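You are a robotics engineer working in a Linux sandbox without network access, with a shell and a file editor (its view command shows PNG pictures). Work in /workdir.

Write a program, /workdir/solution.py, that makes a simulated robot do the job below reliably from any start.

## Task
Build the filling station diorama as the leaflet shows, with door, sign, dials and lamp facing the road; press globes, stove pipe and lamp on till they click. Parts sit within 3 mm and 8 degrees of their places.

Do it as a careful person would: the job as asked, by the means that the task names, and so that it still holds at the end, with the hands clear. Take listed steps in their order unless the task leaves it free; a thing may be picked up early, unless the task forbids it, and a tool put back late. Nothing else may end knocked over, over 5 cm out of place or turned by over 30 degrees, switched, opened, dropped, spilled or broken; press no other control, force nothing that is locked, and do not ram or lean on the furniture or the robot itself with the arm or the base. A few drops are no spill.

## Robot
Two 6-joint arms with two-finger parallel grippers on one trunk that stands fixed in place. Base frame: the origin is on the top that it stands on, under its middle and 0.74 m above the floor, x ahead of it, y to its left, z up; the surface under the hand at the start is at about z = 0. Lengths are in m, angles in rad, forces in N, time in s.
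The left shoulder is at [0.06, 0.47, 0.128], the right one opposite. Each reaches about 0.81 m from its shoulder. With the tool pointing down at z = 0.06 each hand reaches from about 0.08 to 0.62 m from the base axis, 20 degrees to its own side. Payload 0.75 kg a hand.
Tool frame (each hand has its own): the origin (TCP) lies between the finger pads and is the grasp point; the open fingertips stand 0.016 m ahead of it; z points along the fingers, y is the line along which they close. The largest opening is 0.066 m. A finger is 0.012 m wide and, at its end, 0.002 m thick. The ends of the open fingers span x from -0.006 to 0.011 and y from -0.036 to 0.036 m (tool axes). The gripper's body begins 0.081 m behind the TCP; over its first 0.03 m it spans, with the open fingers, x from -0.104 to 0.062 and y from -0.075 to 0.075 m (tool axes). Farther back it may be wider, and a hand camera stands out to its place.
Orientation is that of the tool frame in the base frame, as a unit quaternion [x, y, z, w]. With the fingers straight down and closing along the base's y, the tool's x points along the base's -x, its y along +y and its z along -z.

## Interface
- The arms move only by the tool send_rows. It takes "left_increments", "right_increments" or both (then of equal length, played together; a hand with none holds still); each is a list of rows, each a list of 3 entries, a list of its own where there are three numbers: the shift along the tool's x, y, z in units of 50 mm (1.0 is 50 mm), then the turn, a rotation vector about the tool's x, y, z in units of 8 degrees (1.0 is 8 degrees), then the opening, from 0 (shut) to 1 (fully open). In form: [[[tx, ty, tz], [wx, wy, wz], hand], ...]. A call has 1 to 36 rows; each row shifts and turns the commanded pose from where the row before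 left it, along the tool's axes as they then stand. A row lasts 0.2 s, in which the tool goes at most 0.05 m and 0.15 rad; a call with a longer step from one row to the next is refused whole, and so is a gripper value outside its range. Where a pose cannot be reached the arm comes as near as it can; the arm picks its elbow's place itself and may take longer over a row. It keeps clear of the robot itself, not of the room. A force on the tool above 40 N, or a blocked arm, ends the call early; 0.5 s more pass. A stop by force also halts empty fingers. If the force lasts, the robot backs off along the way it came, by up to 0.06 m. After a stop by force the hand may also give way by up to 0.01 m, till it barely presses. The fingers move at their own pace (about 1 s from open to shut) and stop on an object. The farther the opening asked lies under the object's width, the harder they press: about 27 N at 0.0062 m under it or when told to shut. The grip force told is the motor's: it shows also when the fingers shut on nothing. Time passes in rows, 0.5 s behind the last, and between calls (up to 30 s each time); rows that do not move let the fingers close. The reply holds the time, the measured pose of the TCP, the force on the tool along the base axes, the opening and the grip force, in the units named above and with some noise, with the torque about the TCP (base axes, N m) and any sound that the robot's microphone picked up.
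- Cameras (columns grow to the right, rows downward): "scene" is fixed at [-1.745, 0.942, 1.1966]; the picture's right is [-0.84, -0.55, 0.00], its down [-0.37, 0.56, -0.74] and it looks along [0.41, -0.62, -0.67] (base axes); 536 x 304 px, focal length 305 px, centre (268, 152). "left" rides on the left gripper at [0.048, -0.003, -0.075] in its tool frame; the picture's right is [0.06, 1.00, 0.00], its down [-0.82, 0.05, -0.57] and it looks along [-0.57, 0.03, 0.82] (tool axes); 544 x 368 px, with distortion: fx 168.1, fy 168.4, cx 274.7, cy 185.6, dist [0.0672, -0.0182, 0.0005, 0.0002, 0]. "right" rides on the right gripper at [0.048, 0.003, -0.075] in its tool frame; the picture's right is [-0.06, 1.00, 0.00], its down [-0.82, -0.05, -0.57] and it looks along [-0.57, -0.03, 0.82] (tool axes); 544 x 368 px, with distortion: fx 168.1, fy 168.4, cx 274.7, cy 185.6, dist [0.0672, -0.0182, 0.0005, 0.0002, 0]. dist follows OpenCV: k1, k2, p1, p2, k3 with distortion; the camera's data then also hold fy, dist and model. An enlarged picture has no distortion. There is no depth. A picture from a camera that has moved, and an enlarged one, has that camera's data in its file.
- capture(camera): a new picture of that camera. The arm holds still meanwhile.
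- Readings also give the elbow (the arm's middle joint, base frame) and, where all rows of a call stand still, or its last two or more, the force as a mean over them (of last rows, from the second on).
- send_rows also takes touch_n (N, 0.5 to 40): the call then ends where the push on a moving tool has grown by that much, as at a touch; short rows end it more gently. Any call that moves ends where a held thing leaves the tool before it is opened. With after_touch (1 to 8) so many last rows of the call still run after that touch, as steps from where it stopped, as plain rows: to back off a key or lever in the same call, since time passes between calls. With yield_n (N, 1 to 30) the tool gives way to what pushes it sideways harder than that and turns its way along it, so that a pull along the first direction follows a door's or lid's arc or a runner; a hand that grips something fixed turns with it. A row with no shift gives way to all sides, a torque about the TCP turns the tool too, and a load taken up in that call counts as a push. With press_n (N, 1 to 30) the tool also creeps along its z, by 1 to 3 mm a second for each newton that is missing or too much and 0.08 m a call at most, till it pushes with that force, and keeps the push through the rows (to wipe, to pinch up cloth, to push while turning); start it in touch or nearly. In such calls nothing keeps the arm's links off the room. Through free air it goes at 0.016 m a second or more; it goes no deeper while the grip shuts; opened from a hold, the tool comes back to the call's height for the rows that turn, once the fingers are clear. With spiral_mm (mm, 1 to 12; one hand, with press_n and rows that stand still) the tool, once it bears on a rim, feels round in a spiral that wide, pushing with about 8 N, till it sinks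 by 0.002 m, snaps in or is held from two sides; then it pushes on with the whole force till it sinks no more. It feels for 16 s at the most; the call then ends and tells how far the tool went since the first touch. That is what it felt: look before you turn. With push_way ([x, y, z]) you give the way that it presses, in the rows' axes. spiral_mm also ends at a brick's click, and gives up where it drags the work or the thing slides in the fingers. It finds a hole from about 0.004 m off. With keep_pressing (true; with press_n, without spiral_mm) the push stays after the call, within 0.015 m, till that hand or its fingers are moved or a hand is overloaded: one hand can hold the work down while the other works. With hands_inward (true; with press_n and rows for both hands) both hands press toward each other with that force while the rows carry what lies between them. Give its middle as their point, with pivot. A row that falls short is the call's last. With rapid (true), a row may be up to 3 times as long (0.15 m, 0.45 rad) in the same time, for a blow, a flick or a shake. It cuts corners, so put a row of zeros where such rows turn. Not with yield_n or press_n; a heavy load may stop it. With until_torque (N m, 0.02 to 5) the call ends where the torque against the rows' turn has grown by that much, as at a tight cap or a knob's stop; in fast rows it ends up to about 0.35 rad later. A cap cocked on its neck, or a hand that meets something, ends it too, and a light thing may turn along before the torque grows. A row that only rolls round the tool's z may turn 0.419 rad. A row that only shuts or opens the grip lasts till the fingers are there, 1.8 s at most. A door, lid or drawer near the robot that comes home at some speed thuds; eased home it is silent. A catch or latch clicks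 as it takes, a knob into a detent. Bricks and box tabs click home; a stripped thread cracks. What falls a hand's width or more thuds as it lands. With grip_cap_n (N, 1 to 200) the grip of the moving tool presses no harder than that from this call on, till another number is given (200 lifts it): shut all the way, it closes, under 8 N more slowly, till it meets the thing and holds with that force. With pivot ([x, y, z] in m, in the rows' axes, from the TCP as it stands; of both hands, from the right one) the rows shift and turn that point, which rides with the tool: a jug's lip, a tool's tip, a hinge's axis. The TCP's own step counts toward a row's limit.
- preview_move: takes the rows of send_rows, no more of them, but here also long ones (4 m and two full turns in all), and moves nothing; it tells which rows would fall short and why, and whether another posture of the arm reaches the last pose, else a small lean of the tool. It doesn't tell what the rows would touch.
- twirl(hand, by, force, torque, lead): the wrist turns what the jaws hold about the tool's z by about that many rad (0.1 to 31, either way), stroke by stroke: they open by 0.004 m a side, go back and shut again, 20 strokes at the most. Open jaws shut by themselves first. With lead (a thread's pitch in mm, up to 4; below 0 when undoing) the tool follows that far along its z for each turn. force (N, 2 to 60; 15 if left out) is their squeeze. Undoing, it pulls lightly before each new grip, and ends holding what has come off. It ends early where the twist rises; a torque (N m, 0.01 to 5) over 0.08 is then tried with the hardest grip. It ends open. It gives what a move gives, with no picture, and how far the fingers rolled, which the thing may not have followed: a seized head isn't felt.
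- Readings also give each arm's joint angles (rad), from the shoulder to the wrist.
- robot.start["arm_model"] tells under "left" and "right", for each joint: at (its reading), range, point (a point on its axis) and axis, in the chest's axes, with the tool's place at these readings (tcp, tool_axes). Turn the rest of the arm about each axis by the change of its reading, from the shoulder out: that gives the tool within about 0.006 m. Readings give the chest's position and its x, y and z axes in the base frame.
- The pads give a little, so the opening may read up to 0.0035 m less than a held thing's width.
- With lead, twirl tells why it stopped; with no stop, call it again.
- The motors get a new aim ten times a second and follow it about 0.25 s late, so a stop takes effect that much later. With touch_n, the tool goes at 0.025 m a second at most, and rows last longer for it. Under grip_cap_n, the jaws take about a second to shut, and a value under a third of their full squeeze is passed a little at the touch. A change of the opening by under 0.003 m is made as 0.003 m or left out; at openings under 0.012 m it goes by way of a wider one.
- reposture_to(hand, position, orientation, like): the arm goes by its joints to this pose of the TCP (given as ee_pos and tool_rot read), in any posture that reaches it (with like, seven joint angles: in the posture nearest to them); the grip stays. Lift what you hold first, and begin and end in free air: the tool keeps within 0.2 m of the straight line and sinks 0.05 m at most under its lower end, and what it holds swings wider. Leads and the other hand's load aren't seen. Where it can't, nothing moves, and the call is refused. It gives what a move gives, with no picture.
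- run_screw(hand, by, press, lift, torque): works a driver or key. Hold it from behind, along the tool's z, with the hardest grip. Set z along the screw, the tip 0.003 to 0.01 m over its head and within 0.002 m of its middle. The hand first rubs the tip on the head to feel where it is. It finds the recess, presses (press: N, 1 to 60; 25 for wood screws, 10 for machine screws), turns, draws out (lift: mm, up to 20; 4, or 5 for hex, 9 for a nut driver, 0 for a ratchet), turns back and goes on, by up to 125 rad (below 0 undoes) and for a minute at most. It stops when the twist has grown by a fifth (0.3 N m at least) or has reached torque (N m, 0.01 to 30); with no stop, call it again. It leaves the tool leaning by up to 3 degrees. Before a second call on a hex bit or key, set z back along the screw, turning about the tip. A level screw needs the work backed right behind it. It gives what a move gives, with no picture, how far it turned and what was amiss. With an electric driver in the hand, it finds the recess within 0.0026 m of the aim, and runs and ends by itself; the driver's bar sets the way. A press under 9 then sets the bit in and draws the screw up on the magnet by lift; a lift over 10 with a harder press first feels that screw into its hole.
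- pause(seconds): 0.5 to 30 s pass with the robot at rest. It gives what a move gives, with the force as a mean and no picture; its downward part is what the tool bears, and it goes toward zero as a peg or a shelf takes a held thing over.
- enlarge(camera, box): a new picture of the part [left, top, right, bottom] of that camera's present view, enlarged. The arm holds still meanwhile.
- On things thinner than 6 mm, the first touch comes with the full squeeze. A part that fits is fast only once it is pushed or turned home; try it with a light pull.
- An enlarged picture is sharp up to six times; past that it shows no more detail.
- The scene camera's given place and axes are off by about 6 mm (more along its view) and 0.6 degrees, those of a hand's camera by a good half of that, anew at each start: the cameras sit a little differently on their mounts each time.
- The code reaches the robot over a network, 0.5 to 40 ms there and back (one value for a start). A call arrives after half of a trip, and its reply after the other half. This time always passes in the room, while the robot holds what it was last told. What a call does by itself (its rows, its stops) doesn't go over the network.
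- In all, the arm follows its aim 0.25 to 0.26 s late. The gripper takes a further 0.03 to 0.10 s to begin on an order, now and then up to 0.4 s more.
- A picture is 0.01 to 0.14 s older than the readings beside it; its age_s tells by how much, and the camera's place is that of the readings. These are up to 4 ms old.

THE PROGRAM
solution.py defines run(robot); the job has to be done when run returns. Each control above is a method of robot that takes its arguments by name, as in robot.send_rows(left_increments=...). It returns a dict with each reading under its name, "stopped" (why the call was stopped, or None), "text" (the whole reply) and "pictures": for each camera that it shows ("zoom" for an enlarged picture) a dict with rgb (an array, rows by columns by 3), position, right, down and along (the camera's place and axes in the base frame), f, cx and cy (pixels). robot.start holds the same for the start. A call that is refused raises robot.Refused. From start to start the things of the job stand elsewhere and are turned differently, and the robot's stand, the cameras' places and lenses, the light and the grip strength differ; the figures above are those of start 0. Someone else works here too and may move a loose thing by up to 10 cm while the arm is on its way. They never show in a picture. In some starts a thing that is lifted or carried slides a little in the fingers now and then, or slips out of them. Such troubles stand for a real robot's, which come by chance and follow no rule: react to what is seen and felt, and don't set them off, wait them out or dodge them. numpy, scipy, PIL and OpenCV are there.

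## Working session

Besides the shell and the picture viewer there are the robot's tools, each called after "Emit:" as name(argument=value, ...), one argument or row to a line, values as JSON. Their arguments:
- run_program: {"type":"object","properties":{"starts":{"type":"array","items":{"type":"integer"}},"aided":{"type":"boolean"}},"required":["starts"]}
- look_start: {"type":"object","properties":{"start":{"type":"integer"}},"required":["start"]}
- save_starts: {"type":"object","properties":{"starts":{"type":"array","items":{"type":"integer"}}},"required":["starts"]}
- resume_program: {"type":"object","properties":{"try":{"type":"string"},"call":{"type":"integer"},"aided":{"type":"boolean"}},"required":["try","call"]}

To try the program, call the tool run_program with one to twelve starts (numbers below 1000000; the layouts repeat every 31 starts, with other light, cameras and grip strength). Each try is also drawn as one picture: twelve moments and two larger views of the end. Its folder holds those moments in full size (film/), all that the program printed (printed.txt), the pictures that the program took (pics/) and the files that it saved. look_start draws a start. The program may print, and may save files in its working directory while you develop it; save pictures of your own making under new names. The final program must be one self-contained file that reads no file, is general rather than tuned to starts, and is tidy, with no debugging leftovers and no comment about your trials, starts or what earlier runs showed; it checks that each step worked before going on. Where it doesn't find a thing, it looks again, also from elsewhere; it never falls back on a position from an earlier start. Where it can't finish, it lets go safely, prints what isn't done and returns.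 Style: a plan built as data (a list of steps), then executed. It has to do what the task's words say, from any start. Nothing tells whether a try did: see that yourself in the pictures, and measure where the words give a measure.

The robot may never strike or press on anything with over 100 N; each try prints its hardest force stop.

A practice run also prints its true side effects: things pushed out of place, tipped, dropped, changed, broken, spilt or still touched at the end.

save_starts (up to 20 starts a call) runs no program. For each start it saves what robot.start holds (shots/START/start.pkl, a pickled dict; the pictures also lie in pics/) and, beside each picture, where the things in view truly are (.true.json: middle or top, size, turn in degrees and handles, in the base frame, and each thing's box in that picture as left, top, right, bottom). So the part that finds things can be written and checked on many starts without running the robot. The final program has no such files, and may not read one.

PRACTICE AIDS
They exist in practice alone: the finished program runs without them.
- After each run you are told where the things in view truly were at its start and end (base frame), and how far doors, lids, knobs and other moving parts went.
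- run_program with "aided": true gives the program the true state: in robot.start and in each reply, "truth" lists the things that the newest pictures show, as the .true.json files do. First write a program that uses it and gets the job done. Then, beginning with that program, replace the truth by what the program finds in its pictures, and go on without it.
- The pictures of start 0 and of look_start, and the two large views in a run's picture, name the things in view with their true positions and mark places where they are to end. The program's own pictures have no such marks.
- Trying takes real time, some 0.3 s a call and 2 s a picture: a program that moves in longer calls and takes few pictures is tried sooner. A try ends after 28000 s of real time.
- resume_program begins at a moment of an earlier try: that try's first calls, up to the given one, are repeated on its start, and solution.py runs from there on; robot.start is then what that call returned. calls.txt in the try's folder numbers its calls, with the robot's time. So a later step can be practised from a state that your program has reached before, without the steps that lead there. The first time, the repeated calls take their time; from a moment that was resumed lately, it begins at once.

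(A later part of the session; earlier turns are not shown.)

```bash
cd /workdir; cat lg.py; cat debug.py; cat x4.py
```

```text
"lg.py run_start from to [v]  -> dbg lines between call numbers"
import sys,re
run=sys.argv[1].replace('_','_start'); a,b=int(sys.argv[2]),int(sys.argv[3]); v=len(sys.argv)>4; n=0
for l in open(f'/workdir/runs/{run}/dbg.txt'):
    m=re.match(r'\s*[A-Za-z_]+ (\d+)',l)
    if m: n=int(m[1])
    if a<=n<=b and (v or not re.match(r'    (obs|mv)|  search',l)) and (not v or sys.argv[4]=='v' or re.search(sys.argv[4],l)):
        print(re.sub(r'\[ +','[',re.sub(r'  +',' ',l.strip())).replace('-0. ','0 ').replace('. ',' ').replace('.]',']')[:170])
import pickle as _pickle, time as _time, os as _os, sys as _sys, io as _io
np.set_printoptions(precision=2,suppress=True,linewidth=200)
U6=np.r_[[1000]*3,[180/np.pi]*3]
_print=print; _out=open('dbg.txt','a')
def print(*a,**k): _print(*a,**k,file=_out,flush=True)
class Recorder:
    def __init__(s,robot,n=0):
        s.r,s.start,s.Refused,s.n=robot,robot.start,robot.Refused,n; s.f=open('log.pkl','wb'); s.spent={}; s.last=robot.start
        s.note('start',dict(robot.start))
    def note(s,*a): _pickle.dump((s.n,)+a,s.f); s.f.flush()
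    def __getattr__(s,name):
        if name.startswith('__'): raise AttributeError(name)
        def call(**kw):
            t=_time.time(); s.n+=1
            reply=getattr(s.r,name)(**kw); e=s.spent.setdefault(name,[0,0]); e[0]+=1; e[1]+=_time.time()-t
            s.note('call',name,kw,dict(reply)); s.last={**s.last,**reply}
            if reply.get('stopped'): print('   STOPPED',s.n,name,reply['stopped'])
            if name=='send_rows' and any(w in reply['text'] for w in('ound','click','thud','hear')): print('   SOUND',s.n,reply.get('heard'))
            return reply
        return call
def _wrap(cls,name):
    def deco(f):
        old=getattr(cls,name); setattr(cls,name,lambda *a,**k:f(old,*a,**k)); return f
    return deco
def _name(room,t): return 'base' if t is room.base else 'board' if t is room.board else getattr(t,'name','?')
VERBOSE=[1]
@_wrap(Room,'observe')
def _(old,room,view,thing,*a,**k):
    f=old(room,view,thing,*a,**k); about=view.arm.pose[:3,3] if thing in(room.base,room.board) else thing.middle
    if not hasattr(view,'n'): view.n=room.robot.n
    if VERBOSE[0]: print('    obs',view.n,view.arm.hand[0],'f%d'%view.f,_name(room,thing),'sup %.2f sh %.2f n %d'%(f.support,f.shape,f.count),'step',(gap(f.move,np.eye(4),about)*U6).round(1))
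    room.robot.note('view',view.n,view.arm.hand,view.pose,view.arm.pose,view.arm.opening,view.gain,{'board':room.board.pose,'base':room.base.pose,**{p.name:p.pose for p in room.parts if p.found}},_name(room,thing),f.support)
    return f
def _t(room): return '%d t%.0f'%(room.robot.n,room.robot.last['time'])
def _desc(T): return 'tilt %2.0f az %4.0f cam %s'%(np.degrees(np.arccos(-T[2,2])),np.degrees(np.arctan2(T[1,2],T[0,2])),'up' if T[2,0]>0 else 'lo')
def _wrapf(name):
    def deco(f):
        old=globals()[name]; globals()[name]=lambda *a,**k:f(old,*a,**k); return f
    return deco
@_wrapf('plan_move')
def _(old,room,part,*a,**k):
    m=old(room,part,*a,**k); g=grasps_of(part.kind)
    print('  plan',_t(room),part.name,m.arm.hand,'%.1f'%m.cost,_desc(part.pose@m.grasp),'>',_desc(m.goal@m.grasp),'final' if m.final else 'station',(apply(m.grasp,g.contacts[m.number])*1e3).round(),'w%.0f d%.0f'%(g.widths[m.number]*1e3,g.contacts[m.number][2]*1e3)); return m
@_wrapf('search')
def _(old,kind,*a,**k):
    F=old(kind,*a,**k)
    print('  search',_cur[0],' | '.join(f'{(apply(f.pose,kind.model.middle)*1e3).round()} up{f.pose[2,2]:.1f} e{f.edges:.2f} c{f.colour:.2f}' for f in F)); return F
_cur=['']; _ex=[]
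@_wrapf('setting')
def _(old,room,part): _cur[0]='%d %s'%(room.robot.n,part.name); return old(room,part)
@_wrapf('examine')
def _(old,kind,pose,clues,*a,**k):
    f=old(kind,pose,clues,*a,**k)
    if _sys._getframe(2).f_code.co_name in('confirm','<listcomp>'): _ex.append('%.2f/%.2f/%.2f'%(f.edges,f.colour,f.shape))
    return f
@_wrapf('confirm')
def _(old,room,part,views):
    _ex.clear(); p=part.pose
    try: r=old(room,part,views); return r
    finally: print('  confirm',_t(room),part.name,' '.join(_ex),'moved',(gap(part.pose,p,part.middle)*U6).round(1))
@_wrap(Room,'regain')
def _(old,room,view,thing,*a,**k):
    p=thing.pose; f=old(room,view,thing,*a,**k); print('  regain',_t(room),_name(room,thing),'sup %.2f sh %.2f n %d'%(f.support,f.shape,f.count),'moved',(gap(thing.pose,p,thing.middle)*U6).round(1)); return f
@_wrap(Part,'weigh')
def _(old,p,e):
    r=old(p,e)
    if e: print('  weigh',p.name,'%.2f -> %.2f'%(e,p.odds),'REVERSED' if r else '')
    return r
@_wrap(Room,'stand_by')
def _(old,room,arm,t,d):
    old(room,arm,t,d); w=arm.pose[:3,3]-t.middle; print('  stand_by',_t(room),arm.hand,'az %.0f out %.0f up %.0f'%(np.degrees(np.arctan2(w[1],w[0])),norm(w[:2])*1e3,w[2]*1e3))
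@_wrapf('seek')
def _(old,room,part,*a): old(room,part,*a); print('  seek',_t(room),part.name,'%.2f'%part.merit,(part.middle*1e3).round())
@_wrap(Arm,'loosen')
def _(old,arm,*a): print('  LOOSEN',_t(arm.room),arm.hand); old(arm,*a)
@_wrapf('install')
def _(old,room,part):
    print('STEP',_t(room),'cpu %.0f'%_time.process_time(),part.name); save_state(room); old(room,part)
    if not part.placed: print('FAILED',part.name)
@_wrap(Arm,'grip')
def _(old,arm,w,**k):
    p=arm.pose; r=old(arm,w,**k); print('  grip',_t(arm.room),'%.1f -> %.1f'%(w*1e3,arm.opening*1e3),'F',arm.room.robot.last[arm.hand+'_grasp_force'],'moved',(gap(inv(p)@arm.pose,np.eye(4),np.zeros(3))*U6).round(1)); return r
@_wrap(Arm,'bear')
def _(old,arm,f,*a,**k):
    p=arm.pose; r=old(arm,f,*a,**k); print('  bear',_t(arm.room),f.round(),'read',arm.force,'moved',(gap(arm.pose,p,p[:3,3])*U6).round(1),{k:v for k,v in r.items() if not k.startswith(('left','right','chest','text','pict','time','stopp'))}); return r
@_wrap(Arm,'follow')
def _(old,arm,path,**k):
    r=old(arm,path,**k)
    if VERBOSE[0] and len(path)<12:
        e=arm.place_at(path[-1]); p=arm.place_at(arm.q); print('    mv',_t(arm.room),len(path),'off',(gap(p,e,e[:3,3])*U6).round(1),'F',arm.force)
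    return r
for _n in ('peck','slide_home','faces_right','watch','press','check'):
    def _f(old,job,*a,_n=_n,**k):
      r='X'
      try: r=old(job,*a,**k); return r
      finally:
        jac,cov=job.room.belief.relative(job.part,job.part.host,job.part.pose[:3,3])
        print('  '+_n,_t(job.room),r,'offset',(job.offset*U6).round(1),'sd',(np.sqrt(np.diag(cov))*U6).round(2) if _n=='watch' else '')
    _wrap(Insertion,_n)(_f)
def _things(room): return [room.board,room.base]+[t for a in room.arms.values() for t in (a.camera,a.jaws)]+room.parts
def save_state(room):
    T=_things(room); S=dict(cov=room.belief.cov,local=[t.local for t in T],
      parts=[(p.name,p.found,p.placed,T.index(p.parent) if p.parent in T else None,p.rack and p.rack.pose) for p in room.parts],odds=[p.odds for p in room.parts],
      arms=[{k:getattr(a,k) for k in('errors','mount','lead','parked','asked','q','lens')} for a in room.arms.values()])
    _os.makedirs('ck',exist_ok=True); _pickle.dump(S,open(f'ck/{room.robot.n}.pkl','wb'))
def load_state(robot,path):
    S=_pickle.load(open(path,'rb')); robot.start=dict(robot.start,pictures={h:a['lens'] for h,a in zip(HANDS,S['arms'])}); room=Room(robot)
    for s in PLAN: room.parts.append(Part(room,s))
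    T=_things(room); by={r[0]:r for r in S['parts']}
    for p in room.parts: p.merit=1.; _,p.found,p.placed,k,r=by[p.name]; p.parent=None if k is None else T[k]; p.rack=None if r is None else Body(p.kind.rack,r)
    for p,o in zip(room.parts,S.get('odds',[])): p.odds=o
    for t,l in zip(T,S['local']): t.local=l
    room.base.parent=room.board; room.belief.cov=S['cov']
    for a,d in zip(room.arms.values(),S['arms']): a.__dict__.update(d); a.read(robot.start)
    room.bounds=[Body(keep_out_model(),room.board.pose),Body(trunk_model(),np.eye(4))]
    return room
def run(robot):
    import traceback
    robot=Recorder(robot); room=Room(robot); VERBOSE[0]=0
    for s in PLAN: room.parts.append(Part(room,s))
    try:
        take_stock(room,set_out(room)); VERBOSE[0]=1
        for part in room.parts:
            if part.host is room.base or part.host.placed: install(room,part)
            if not part.placed: stand_clear(room)
    except Exception: print(traceback.format_exc())
    stand_clear(room); print('END',_t(room),'cpu %.0f'%_time.process_time(),robot.spent)
    _print('missing',[p.name for p in room.parts if not p.placed])
```

```bash
cd /workdir && cat src/58_parts.py src/65_grasp.py src/70_handle.py
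```

```text
@dataclass(frozen=True)
class Step:
    """One part's place on its host: position (mm), turn (degrees), and how far it slides down onto it (mm)."""
    name: str
    kind: str
    host: str
    at: tuple
    depth: float
    turn: float = 0.0
    clicks: bool = False


def lose(part, reason):
    part.found, part.rack = False, None
    raise Setback(f"the {part.name} {reason}")


class Part(Thing):
    def __init__(self, room, step):
        self.step, self.name, self.kind = step, step.name, KINDS[step.kind]
        super().__init__(room.belief, self.kind.model)
        self.host = next((p for p in room.parts if p.name == step.host), room.base)
        self.found, self.placed, self.rack, self.move = False, False, None, None
        self.merit, self.odds, self.mishaps, self.refuted = 0.0, 0.0, 0.0, []

    def weigh(self, evidence):
        """Adds to the odds against the part's being reversed. Tells whether the belief had to be reversed."""
        wrong, self.odds = self.odds + evidence < 0, abs(self.odds + evidence)
        if wrong:
            self.local = self.local @ self.kind.reverse
        return wrong

    @property
    def rise(self):
        """How far the part has to be lifted to be free."""
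        return max(self.step.depth * MM * (self.parent is self.host) + 0.012, 0.025)

    @property
    def grip(self):
        """The tool's pose for the grasp that was chosen."""
        return self.pose @ self.move.skew @ self.move.grasp

    @property
    def seat(self):
        return self.host.pose @ shift(*np.array(self.step.at) * MM) @ turn(Z, self.step.turn * DEG)


# ---------------------------------------------------------------- choosing grasps and regrasps

JAW_MARGIN = 4.5 * MM
REGRASP_COST = 9.0
EASY_ELBOW = 0.9


class Grasps:
    """All grasps of a kind of part, as tool poses in its frame: [grasp, way round the part]."""

    def __init__(self, kind):
        points, rows = np.concatenate([skin(kind.model, 900)[0], kind.model.points]), []
        for (axis, point, dislike, slide), side, angle in product(kind.holds, (1, -1), np.arange(0, 360, 6) * DEG):
            way = spin(axis * angle) @ (X if axis is Z else -Z)
            rot = np.c_[np.cross(side * axis, way), side * axis, way]
            across = np.array(point) * MM + np.outer(np.arange(-WIDEST / 2, WIDEST / 2, MM / 2), axis)
            nominal = np.sum(clearance([Body(kind.model, np.eye(4))], across) < 0) * MM / 2
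            for depth in (6 * MM, 9 * MM, 12 * MM):
                contact = np.array([FINGER_MIDDLE, 0, depth])
                pose = frame(rot, np.array(point) * MM - rot @ contact)
                local = apply(inv(pose), points)
                back = FINGER_TIP - local[:, 2]
                low, high = finger_span(back)
                half = np.abs(local[:, 1])
                swept = (back > -MM) & (local[:, 0] > low) & (local[:, 0] < high) & (half < WIDEST / 2)
                at_pads = swept & (back < FINGER_TIP - depth + 4 * MM)
                width = 2 * half[at_pads].max(initial=0)
                bulge = np.max((half - FINGER_LEAN * back)[swept], initial=0) - width / 2
                opening = 2 * (half[swept].max(initial=0) + JAW_MARGIN)
                if (bulge < 0.8 * MM and width < nominal + 3 * MM and opening < WIDEST
                        and clearance([Body(HOUSING, pose)], points).min() > 4 * MM):
                    rows.append((pose, contact, width, opening, dislike + depth / (10 * MM), slide * MM))
        poses, self.contacts, self.widths, self.openings, self.dislikes, self.slides = map(np.array, zip(*rows))
        self.poses = kind.ways_round @ poses[:, None]


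grasps_of = lru_cache(None)(Grasps)


def grasp_costs(arm, kind, pose, relief, rise, seated=False):
    """How awkward each grasp of a part at that pose is for an arm that has to rise from there."""
    grasps = grasps_of(kind)
    tools = pose @ grasps.poses
    costs = np.full(tools.shape[:2], np.inf)
    tilt, cant = np.arccos(np.clip(-tools[..., 2, 2], -1, 1)), np.abs(tools[..., 2, 1])
    number, way = np.nonzero((tilt < 73 * DEG) & (cant < 0.4))
    tools = tools[number, way]
    raised = shift(z=rise) @ tools
    tools[:, 2, 3] += seated * grasps.slides[number]
    spare = np.minimum(arm.reaches(tools), arm.reaches(np.array([raised, tools @ shift(z=-0.04)])).min(0) + 0.05)
    number, way, tools, raised, spare = (x[spare > 0] for x in (number, way, tools, raised, spare))
    stretch = np.maximum(EASY_ELBOW - np.minimum(arm.aim(tools), arm.aim(raised))[:, 2], 0)
    stages = (0, grasps.widths), (0, grasps.openings), (-0.022, grasps.openings), (-0.045, grasps.openings)
    room = np.min([(relief.room(apply(tools @ shift(z=back), hull(w[number]))) - HULL_NEEDS).min(1) for back, w in stages], 0)
    jac = forward(arm.hand, joints(arm.hand, tools))[1]
    give = np.linalg.norm((jac[:, :3] / STIFFNESS) @ jac[:, 2, :, None], axis=(1, 2))
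    cost = (grasps.dislikes[number] + (tilt[number, way] / (40 * DEG)) ** 2 + 30 * cant[number, way] ** 2
            + 0.06 / (spare + 0.03) + (stretch / 0.25) ** 2 + 4 * MM / (np.maximum(room, 0) + MM) + give / (1.5 * MM))
    costs[number, way] = np.where(room >= 0, cost, np.inf)
    return costs


def free_spots(room, relief, radius):
    """Level places with room round them: before the base and on either side of it."""
    places = lattice(TABLE_AREA + [[0.06, 0.1], [-0.06, -0.1]], 0.01)
    disc = lattice([[-1, -1], [1.01, 1.01]], 0.1)
    disc = disc[np.linalg.norm(disc, axis=1) <= 1]
    ground = relief.under(places)
    level = np.ptp(relief.under(places[:, None] + (radius + 4 * MM) * disc), axis=1) < 0.5 * MM
    free = relief.under(places[:, None] + (radius + 0.035) * disc).max(1) < ground + 12 * MM
    spots = np.c_[places, ground][level & free & (ground < 0.012)]
    wished = apply(room.base.pose, np.array([[0, -0.14, 0], [-0.21, -0.05, 0], [0.21, -0.05, 0]]))
    cost = np.linalg.norm(spots[:, None, :2] - wished[:, :2], axis=2) + 0.04 * (spots[:, 2:] < 4 * MM)
    return spots[np.unique(cost.argmin(0))] if len(spots) else spots


def way_stations(room, kind, relief):
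    """Poses in which a part may be set down to be gripped anew, and how much each is disliked."""
    model, flat, poses, dislikes = kind.model, Relief([]), [], []
    spots = [] if kind.racked else free_spots(room, relief, model.radius)
    for number, rest in enumerate(kind.rests):
        lying = settle(model, frame(rest, 0.3 * X - rest @ model.middle), flat)
        lying = shift(*-apply(lying, model.middle)[:2]) @ lying
        turns = 1 if kind.turns == 0 and abs(rest[2, 2]) > 0.9 else 12
        for spot, k in product(spots, range(turns)):
            poses.append(shift(*spot) @ turn(Z, 2 * np.pi * k / turns) @ lying)
            dislikes.append((number > 0) * (3.0 if kind.turns == 0 else 0.5) + 20 * max(model.high[2] * rest[2, 2] - 0.06, 0))
    return poses, np.array(dislikes)


@dataclass
class Move:
    """One carry: the grasp's number, the tool in the part's frame, and the part's first and last pose.

    In a tight spot the fingers go in askew, and turn the part by `skew` as they shut."""
    arm: Arm
    number: int
    grasp: np.ndarray
    skew: np.ndarray
    origin: np.ndarray
    goal: np.ndarray
    final: bool
    cost: float
    failures: int = 0


def plan_move(room, part):
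    """The first carry on the best way to a part's seat."""
    kind, relief, arms = part.kind, room.relief([part]), list(room.arms.values())
    grasps = grasps_of(kind)

    def costs_at(pose, rise=0.03, seated=False):
        return np.array([grasp_costs(arm, kind, pose, relief, rise, seated) for arm in arms])

    for angle in (0, 6, -6, 12, -12):
        skew = nudge(np.r_[0, 0, 0, angle * DEG * part.pose[2, :3]], part.centre)
        first = costs_at(part.pose @ skew, part.rise) + part.mishaps
        if first.min() < np.inf or kind.racked or part.parent is part.host:
            break
    goals, there, beyond = [part.seat], costs_at(part.seat, part.step.depth * MM + 0.015, True)[None], np.zeros(1)
    if np.min(first.min(-1) + there[0].min(-1)) > REGRASP_COST + 6:
        stations, dislikes = way_stations(room, kind, relief)
        goals += stations
        there = np.array([there[0]] + [costs_at(pose) for pose in stations])
        best, beyond = there.min(-1), np.r_[0, np.full(len(stations), np.inf)]
        for _ in range(3):
            onward = (best + beyond[:, None, None]).min(0)
            beyond[1:] = (best[1:] + onward).min((1, 2)) + REGRASP_COST + dislikes
    total = first.min(-1) + there.min(-1) + beyond[:, None, None]
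    goal, hand, number = np.unravel_index(total.argmin(), total.shape)
    if total.min() == np.inf:
        lose(part, "cannot be gripped and carried as it seems to lie")
    grasp, release = (grasps.poses[number, costs.argmin()] for costs in (first[hand, number], there[goal, hand, number]))
    return Move(arms[hand], number, grasp, skew, part.pose, goals[goal] @ release @ inv(grasp), goal == 0, total.min())


def shun(room, part):
    """Makes the grasp last chosen for a part, and those like it, less attractive."""
    unlike = np.linalg.norm(grasps_of(part.kind).poses - part.move.grasp, axis=(2, 3))
    same_arm = np.array([arm is part.move.arm for arm in room.arms.values()])
    part.mishaps = part.mishaps + 2.5 * same_arm[:, None, None] * np.exp(-(unlike / 0.4) ** 2)


# ---------------------------------------------------------------- taking a part and putting it down

def apart(kind, pose, other):
    """How far any point of a part moves between two poses, at the best way round."""
    points = skin(kind.model)[0]
    return np.linalg.norm(apply(pose @ kind.ways_round, points) - apply(other, points), axis=2).max(1).min()


def reversed_in(room, part, view):
    """Looks at a part's telling sides. Tells whether it turns out to be the other way round than believed."""
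    return part.weigh(by_sides(part.kind, part.pose, view, room.bodies([part, part.rack])))


def confirm(room, part, views):
    """Weighs how a part is believed to lie against other ways, in close views. Tells whether the belief stands."""
    if part.parent is part.host:
        if not room.regain(views[-1], part, LOOSE_DOUBT).support:
            lose(part, "is not where it was put")
        return True
    kind, known, ground = setting(room, part)
    clues = [Clues(view, known) for view in views]
    rivals = [part.pose] + [f.pose for f in search(kind, clues[-1:], known, ground, area_round(part.middle, 0.025), 1)]
    finds = [[examine(kind, pose, c, known, ground) for c in clues] for pose in rivals]
    merits = np.array([np.mean([f.merit for f in row]) for row in finds]) + 0.06 * (np.arange(len(rivals)) == 0)
    best = finds[merits.argmax()][-1]
    for twin in twins(room, part):
        as_twin = [examine(twin.kind.in_rack, best.pose, c, known, ground) for c in clues]
        if np.mean([f.merit for f in as_twin]) > merits.max():
            lay(room, twin, as_twin[-1].pose)
            twin.merit = as_twin[-1].merit
            lose(part, f"was confused with the {twin.name}")
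    if merits.max() < 0.46 or best.shape < 0.5:
        part.refuted.append(part.middle)
        lose(part, "is not where it was thought to be")
    pose = min(best.pose @ part.kind.look_alikes, key=lambda pose: norm(pose - part.pose))
    stands = apart(part.kind, pose, part.pose) < 10 * MM
    lay(room, part, pose)
    part.merit, part.odds = merits.max(), part.odds * stands
    room.observe(views[-1], part)
    return not reversed_in(room, part, views[-1]) and stands


def approach(room, part):
    """Chooses a grasp, and looks at the part from beside the way in and from that way itself."""
    views = []

    def stands_from(pose):
        room.travel(arm, pose)
        views.append(room.look(arm, corners(part.model, part.pose, 0.022)))
        return confirm(room, part, views)

    for _ in range(4):
        part.move = plan_move(room, part)
        arm = part.move.arm
        arm.asked = grasps_of(part.kind).openings[part.move.number]
        beside = [shift(z=up) @ part.grip @ shift(x, y, -0.06)
                  for up, x, y in product((0.01, 0.04, 0.08), (0, -0.04, -0.08), (0.045, -0.045))]
        if stands_from(room.vantage(arm, beside, part, LOOSE_DOUBT)) and stands_from(part.grip @ shift(z=-0.05)):
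            return
    raise Setback(f"it is not clear how the {part.name} lies")


def grasp(room, part):
    """Goes in from before a part and shuts the fingers on it."""
    move, grasps = part.move, grasps_of(part.kind)
    arm = move.arm
    arm.glide(part.grip @ shift(z=-0.022))
    if not room.observe(room.snap(arm, corners(part.model, part.pose, 0.012)), part, least=0.2).support:
        raise Setback(f"the {part.name} does not show before the fingers")
    tool = part.grip
    arm.close_in(tool @ shift(z=-0.018), 1.2 * MM)
    arm.glide(tool, 0.008)
    arm.close_in(tool, MM, tries=2)
    move.origin = part.pose @ move.skew
    arm.grip(0.0)
    if not -4.5 * MM < arm.opening - grasps.widths[move.number] < 2.5 * MM:
        raise Setback(f"the fingers did not close on the {part.name} as they should")
    contact = grasps.contacts[move.number]
    off = gap(inv(arm.pose) @ move.origin, inv(move.grasp), contact) * [1, 0, 1, part.kind.ball, 1, part.kind.ball]
    part.put(arm, arm.pose @ nudge(off, contact) @ inv(move.grasp), np.zeros((6, 6)))
    part.loosen(in_hand_doubt(part))
    arm.held = part


def pick(room, part):
    approach(room, part)
    arm, rise = part.move.arm, part.rise
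    grasp(room, part)
    arm.glide(shift(z=rise) @ arm.pose, 0.008)
    check_hold(room, part, room.snap(arm, corners(part.model, part.pose, 0.012)))


def in_hand_doubt(part, shifts=0.6 * MM, swivel=2.0):
    """How far a part may have moved between the pads."""
    lever = carry(apply(part.local, part.centre) - grasps_of(part.kind).contacts[part.move.number])
    turns = [2 * swivel] * 3 if part.kind.ball else [1.5, swivel, 0.7]
    roll = np.r_[0, 0, 0, part.local[:3, 2] * part.kind.rolls * DEG]
    return lever @ spread([shifts, 0.3 * MM, shifts], turns) @ lever.T + np.outer(roll, roll)


def holds(arm):
    """Whether the fingers still stand as wide as what they took."""
    width = grasps_of(arm.held.kind).widths[arm.held.move.number]
    return arm.opening > max(0.5 * width, 2 * MM)


def check_hold(room, part, view):
    """Makes sure that a part is still in the fingers, and sees how it sits there. Tells whether it showed."""
    move = part.move
    if not holds(move.arm):
        raise Setback(f"the {part.name} has left the fingers")
    shown = room.regain(view, part, in_hand_doubt(part, 4 * MM, 10.0)).support > 0
    if shown and reversed_in(room, part, view):
        move.goal = move.origin = move.origin @ part.kind.reverse
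        move.final = False
        raise Setback(f"the {part.name} is held the wrong way round")
    return shown


def release(room, part, host):
    arm = part.move.arm
    arm.bear(np.zeros(3), part.middle, arm.q)
    pose = part.pose
    arm.grip(grasps_of(part.kind).openings[part.move.number])
    arm.held = None
    part.put(host, pose, spread(0.7 * MM, 1.5))
    arm.glide(arm.pose @ shift(z=-0.04), 0.012)


def set_down(room, part):
    """Puts a part on the table, or back in its rack."""
    arm, goal, rng = part.move.arm, part.move.goal, np.random.default_rng(0)
    room.travel(arm, shift(z=0.025) @ goal @ inv(part.local))
    room.look(arm)
    with suppress(Setback):
        check_hold(room, part, room.snap(arm, corners(part.model, part.pose, 0.012)))
    for attempt in range(6):
        tool = shift(*rng.normal(size=2) * attempt * 0.2 * MM) @ part.move.goal @ inv(part.local)
        arm.close_in(shift(z=4 * MM + 0.01 * part.kind.racked) @ tool, 0.7 * MM)
        arm.follow(arm.straight(shift(z=-1.5 * MM) @ tool, 0.002))
        if not part.kind.racked or part.pose[2, 3] < goal[2, 3] + 5 * MM:
            break
    release(room, part, room.board)
    lay(room, part, settle(part.model, part.pose, Relief([room.board, room.base])))
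```

```bash
cd /workdir && cat src/75_insert.py src/80_job.py src/90_plan.py src/25_kit.py
```

```text
# ---------------------------------------------------------------- putting a part in its place

BASE_CREEP = spread([0.3 * MM, 0.3 * MM, 0], [0, 0, 0.1])


class Insertion:
    """A held part on its way down onto its seat."""

    def __init__(self, room, part):
        self.room, self.part, self.arm = room, part, part.move.arm
        self.depth, self.slide = part.step.depth * MM, grasps_of(part.kind).slides[part.move.number]
        self.way_round = min(part.kind.ways_round, key=lambda way: norm(part.seat @ way - part.move.goal))
        self.clicks = room.clicks

    def tool(self, height, aside=np.zeros(3)):
        """The tool's pose with the part at a height over its seat, and off it by (x, y, turn)."""
        return (self.part.seat @ shift(aside[0], aside[1], height) @ turn(Z, aside[2]) @ self.way_round
                @ inv(self.part.local))

    @property
    def offset(self):
        """The part's step from its seat, in the seat's axes."""
        return gap(inv(self.part.seat) @ self.part.pose, self.way_round, np.zeros(3))

    def watch(self, arm):
        """Measures the held part against its seat with one hand's camera. Tells whether both showed."""
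        part, room = self.part, self.room
        place = part.seat @ shift(z=self.depth / 2)
        view = room.look(arm, np.concatenate([corners(part.model, part.pose, 0.01), corners(part.model, place, 0.015)]))
        seat_shows = view.oriented if part.host is room.base else room.observe(view, part.host).support > 0
        return check_hold(room, part, view) and seat_shows

    def watch_with_both(self):
        if not sum(self.watch(arm) for arm in (self.room.other(self.arm), self.arm)):
            raise Setback(f"the {self.part.name} does not show over its place")

    def still_fits(self):
        """Whether the hand can bring the part home as that now sits in the fingers."""
        part, tool = self.part, self.tool(self.slide)
        if apart(part.kind, part.local, inv(part.move.grasp)) < 4 * MM:
            return True
        fingers_room = self.room.relief().room(apply(tool, hull(self.arm.opening + 2 * JAW_MARGIN)))
        return self.arm.reaches(tool) > -0.08 and fingers_room.min() >= 0

    def line_up(self):
        arm, room, part = self.arm, self.room, self.part
        room.travel(arm, self.tool(self.depth + 0.025))
        part.loosen(in_hand_doubt(part, MM))
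        room.look(arm)
        self.watch(arm)
        room.stand_by(room.other(arm), part, 4 * room.belief.relative(part, part.host, part.middle)[1])
        self.watch(room.other(arm))
        if not self.still_fits():
            part.move.failures += 1
            raise Setback(f"the {part.name} has slid too far in the fingers")
        arm.glide(self.tool(self.depth + 6 * MM), 0.008)
        part.loosen(in_hand_doubt(part) / 8)
        self.watch_with_both()

    def peck(self, aside):
        """Lowers the part a little way. Tells whether it went in."""
        arm = self.arm
        arm.close_in(self.tool(self.depth + 2.5 * MM, aside), 0.6 * MM, self.part.pose[:3, 3], 4)
        arm.follow(arm.straight(self.tool(self.depth - 4.5 * MM, aside), 0.003))
        return self.offset[2] < self.depth - 2 * MM

    def slide_home(self):
        """Lowers the part the rest of the way. Tells whether it got there."""
        arm = self.arm
        for _ in range(4):
            before = self.offset
            arm.follow(arm.straight(self.tool(self.slide - 3 * MM, before[[0, 1, 5]]), 0.008))
            if self.offset[2] < self.slide + 0.8 * MM or self.offset[2] > before[2] - 0.5 * MM:
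                break
        enough = self.slide + (2.0 + self.part.step.clicks) * MM
        if self.offset[2] > enough:
            self.look_again()
        return self.offset[2] < enough

    def faces_right(self):
        """Whether a part that may roll between the pads still faces the right way."""
        if not self.part.kind.rolls:
            return True
        self.look_again()
        return abs(self.offset[5]) < 3 * DEG

    def look_again(self):
        self.arm.bear(np.zeros(3), self.part.middle, self.arm.q)
        self.part.loosen(in_hand_doubt(self.part, MM))
        self.room.base.loosen(BASE_CREEP)
        self.watch_with_both()

    def enter(self):
        rng = np.random.default_rng(self.room.belief.cov.size + self.part.move.failures)
        for attempt in range(12):
            aside = rng.normal(size=3) * min(attempt, 6) * [0.12 * MM, 0.12 * MM, 0.08 * DEG]
            if self.peck(aside) and self.slide_home() and self.faces_right():
                return
            if attempt % 4 == 3:
                self.arm.glide(self.tool(self.depth + 4 * MM))
                self.look_again()
        raise Setback(f"the {self.part.name} does not go in")

    def press(self):
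        """Presses harder and harder till the part clicks."""
        posture, start = self.arm.q, self.part.pose[:3, 3]
        for force in range(6, 25, 3):
            if self.room.clicks > self.clicks or norm(self.part.pose[:3, 3] - start) > 5 * MM:
                break
            self.arm.bear(-force * self.part.seat[:3, 2], start, posture)
        if self.room.clicks == self.clicks:
            self.arm.bear(np.zeros(3), start, posture)
            raise Setback(f"the {self.part.name} did not click")

    def check(self):
        """Looks whether the part that was let go sits in its place."""
        room, part, self.way_round = self.room, self.part, np.eye(4)
        part.put(part.host, part.seat, spread([0.5 * MM, 0.5 * MM, 0.4 * MM], [0.7, 0.7, 2.0]))
        room.base.loosen(BASE_CREEP)
        for arm in room.other(self.arm), self.arm:
            view = room.look(arm, corners(part.model, part.pose, 0.02))
            found = room.observe(view, part) if part.step.clicks else room.regain(view, part, spread([2 * MM, 2 * MM, 4 * MM], 4.0))
            if found.shape > CLEAR_SHAPE:
                reversed_in(room, part, view)
                break
        if not found.support and not part.step.clicks:
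            lose(part, "does not show in its place")
        if norm(self.offset[:3]) > 2.5 * MM or norm(self.offset[3:]) > 7 * DEG:
            raise Setback(f"the {part.name} does not sit right")


def insert(room, part):
    job = Insertion(room, part)
    job.line_up()
    job.enter()
    if part.step.clicks:
        job.press()
    release(room, part, part.host)
    job.check()
    part.placed = True


# ---------------------------------------------------------------- carrying out a step

def recover(room, part):
    """Brings hand and part to a state from which the step can go on."""
    move = part.move
    if move is None:
        return
    arm = move.arm
    move.failures += 1
    if arm.held and holds(arm):
        if move.failures > 1:
            move.goal, move.final = move.origin, False
            shun(room, part)
        seated = norm((part.pose - part.seat)[:2, 3]) < 0.01
        arm.glide(shift(z=max(seated * (part.seat[2, 3] + part.step.depth * MM - part.pose[2, 3]), 0) + 0.015) @ arm.pose, 0.01)
        return
    if arm.held:
        part.put(room.board, part.pose, np.zeros((6, 6)))
        arm.held, part.found, part.rack = None, False, None
    else:
        shun(room, part)
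    part.move = None
    arm.grip(max(arm.asked, grasps_of(part.kind).openings[move.number]))
    arm.glide(arm.pose @ shift(z=-0.03), 0.012)


def install(room, part):
    """Brings one part to its seat, by way of other places and grasps if need be."""
    setbacks = 0
    while not part.placed and setbacks < 7:
        try:
            if not isinstance(part.parent, Arm):
                if not part.found and not look_for(room, part):
                    print(f"The {part.name} is nowhere to be seen.")
                    return
                pick(room, part)
            (insert if part.move.final else set_down)(room, part)
            setbacks += 0.5
        except Setback as setback:
            print(f"Setback: {setback}.")
            setbacks += 1
            with suppress(Setback):
                recover(room, part)


def stand_clear(room):
    """Puts back what a hand still holds, and takes both hands away."""
    for arm in room.arms.values():
        if arm.held:
            arm.held.move.goal = arm.held.move.origin
            with suppress(Setback):
                set_down(room, arm.held)
    for arm in room.arms.values():
        with suppress(Setback):
            room.park(arm)


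# ---------------------------------------------------------------- the job, in the leaflet's order

PLAN = [
    Step("counter", "counter", "base", (-65.05, 44.1, 16.1), 8),
    Step("left side wall", "side", "base", (-115.2, 41.3, 16.1), 75, turn=90),
    Step("right side wall", "side", "base", (-15.0, 41.3, 16.1), 75, turn=90),
    Step("back wall", "back", "base", (-65.1, 72.35, 16.1), 75),
    Step("shop front", "front", "base", (-65.1, 10.3, 16.1), 75),
    Step("roof", "roof", "base", (-65.1, 41.3, 92.1), 7),
    Step("stove pipe", "pipe", "roof", (40.0, 20.05, 9.1), 8, clicks=True),
    Step("sign", "sign", "roof", (0, -30.85, 9.1), 7.7),
    Step("oil drum", "drum", "base", (31.95, 46.2, 16.1), 8),
    Step("fence", "fence", "base", (80.1, 75.4, 16.1), 9),
    Step("pump island", "island", "base", (55.05, -45.9, 16.1), 8),
    Step("red pump", "red pump", "pump island", (-23, 0, 10.8), 9),
    Step("yellow pump", "yellow pump", "pump island", (23, 0, 10.8), 9),
    Step("lamp", "lamp", "base", (118.0, 21.75, 16.1), 9, clicks=True),
    Step("red pump's globe", "globe", "red pump", (0, 0, 53.8), 7, clicks=True),
    Step("yellow pump's globe", "globe", "yellow pump", (0, 0, 53.8), 7, clicks=True),
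]


def run(robot):
    room = Room(robot)
    for step in PLAN:
        room.parts.append(Part(room, step))
    try:
        take_stock(room, set_out(room))
        for part in room.parts:
            install(room, part)
            if not part.placed:
                break
    except Setback as setback:
        print(f"Setback: {setback}.")
    stand_clear(room)
    missing = [part.name for part in room.parts if not part.placed]
    print(f"Not done: {', '.join(missing)}." if missing else "The filling station is built.")


BALL_RADIUS, BALL_HEIGHT = 10 * MM, 17 * MM
UPRIGHT, UPSIDE_DOWN = np.eye(3), spin(X * np.pi)
ON_FACE, ON_BACK, ON_LEFT, ON_RIGHT = (spin(axis * np.pi / 2) for axis in (X, -X, -Y, Y))


class Hold(NamedTuple):
    """Where a part may be gripped (mm). Held so, it has to slide the last `slide` mm to its seat by itself."""
    axis: np.ndarray
    point: tuple
    dislike: float = 0.0
    slide: float = 0.0


@dataclass(eq=False)
class Kind:
    """What is known of a part beforehand.

    rests: the ways it may lie. turns: in how many ways round it fits (0: any).
    mark: the radius of a faint ring that alone tells its underside from its top.
    printed: the spans of x and z (mm) in which its front is printed and its back is plain.
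    rolls: how far (degrees) it may roll about its own axis between the pads.
    twin: the kind of part that may be taken for it from afar."""
    model: Model
    rests: list
    turns: int
    holds: list = ()
    ball: bool = False
    racked: bool = False
    mark: float = 0.0
    printed: tuple = ()
    rolls: float = 0.0
    twin: str = ""

    def __post_init__(self):
        self.rests, self.holds = np.array(self.rests), [Hold(*hold) for hold in self.holds]
        self.rack = rack_model(1.2 * self.model.high[0] / MM)
        self.ways_round = np.array([turn(Z, 2 * np.pi * k / (self.turns or 24)) for k in range(self.turns or 24)])
        self.reverse = nudge(np.r_[0, 0, 0, np.pi * X], self.model.middle) if self.mark else turn(Z, np.pi * bool(self.printed))
        self.look_alikes = np.concatenate([self.ways_round, self.reverse @ self.ways_round])

    @cached_property
    def in_rack(self):
        return Kind(Model(self.model.solids + self.rack.solids), [UPRIGHT], self.turns)


def upper_edge(height, *places):
    return [(Y, (s * x, 0, height), x / 12) for x in places for s in ((1, -1) if x else (1,))]


def pump_kind(paint):
    return Kind(pump_model(paint), [UPRIGHT, ON_FACE, ON_BACK, ON_LEFT, ON_RIGHT], 1,
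                [(axis, (0, 0, z), dislike + (axis is X) / 4) for axis in (X, Y) for z, dislike in ((44, 0), (34, 0.2))]
                + [hold for s in (-1, 1) for hold in ((Y, (5 * s, 0, 34), 4), (X, (0, 4 * s, 38), 4))],
                printed=((-6.5, 6.5), (9, 49)))


KINDS = {
    "front": Kind(front_model(), [UPRIGHT], 1, upper_edge(66, 0, 10, 20), racked=True, printed=((15, 35), (22, 70))),
    "back": Kind(back_model(), [UPRIGHT], 2, upper_edge(66, 0, 10, 20), racked=True),
    "side": Kind(side_model(), [UPRIGHT], 2, upper_edge(66, 0, 6) + [(X, (0, 0, 70), 3, 25)], racked=True),
    "roof": Kind(roof_model(), [UPRIGHT], 1, [(Y, (-9, 11, 18), 0), (Y, (-2, 11, 18), 0), (X, (-9, 9, 18), 0.3)]),
    "red pump": pump_kind("red"),
    "yellow pump": pump_kind("yellow"),
    "drum": Kind(drum_model(), [UPRIGHT, ON_FACE], 0, [(Y, (0, 0, 16), 0), (Y, (0, 0, 24), 0.1), (Z, (0, 0, 16), 2)], mark=4.7 * MM),
    "counter": Kind(counter_model(), [UPRIGHT, ON_FACE, ON_LEFT, UPSIDE_DOWN], 2,
                    [(Y, (0, 0, 21), 0), (Y, (0, 0, 14), 0.3), (Y, (10, 0, 18), 0.5), (X, (0, 0, 21), 0.5),
                     (X, (0, 0, 14), 0.6), (X, (0, 0, 28), 1.5), (Z, (0, 0, 15), 0.5)]),
    "island": Kind(island_model(), [UPRIGHT], 2, [(Y, (x, 0, 6.5), abs(x) / 10) for x in (0, 10, -10, 38, -38)]),
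    "lamp": Kind(lamp_model(), [UPRIGHT, ON_LEFT, ON_RIGHT], 1,
                 [(spin(Z * a * DEG) @ Y, (0, 0, 30), 0) for a in range(0, 180, 15)]
                 + [(spin(Z * a * DEG) @ Y, (0, 0, z), z / 20 - 1.5) for a in (-15, 0, 15) for z in (52, 72)], rolls=5.0),
    "sign": Kind(sign_model(), [UPRIGHT], 1, upper_edge(21, 0, 12), racked=True, printed=((-30, 30), (13, 26)), twin="fence"),
    "fence": Kind(fence_model(), [UPRIGHT], 2, upper_edge(30, 0, 10), racked=True),
    "pipe": Kind(pipe_model(), [UPRIGHT, ON_FACE], 0,
                 [(Y, (0, 0, 17), 0), (Y, (0, 0, 21), 0.1), (Y, (0, 0, 6), 0.5), (Z, (0, 0, 18.6), 4)]),
    "globe": Kind(globe_model(), [UPRIGHT, spin(X * 80 * DEG), UPSIDE_DOWN], 0, [(Y, (0, 0, 17), 0), (Z, (0, 0, 13.4), 4)], ball=True),
}
```

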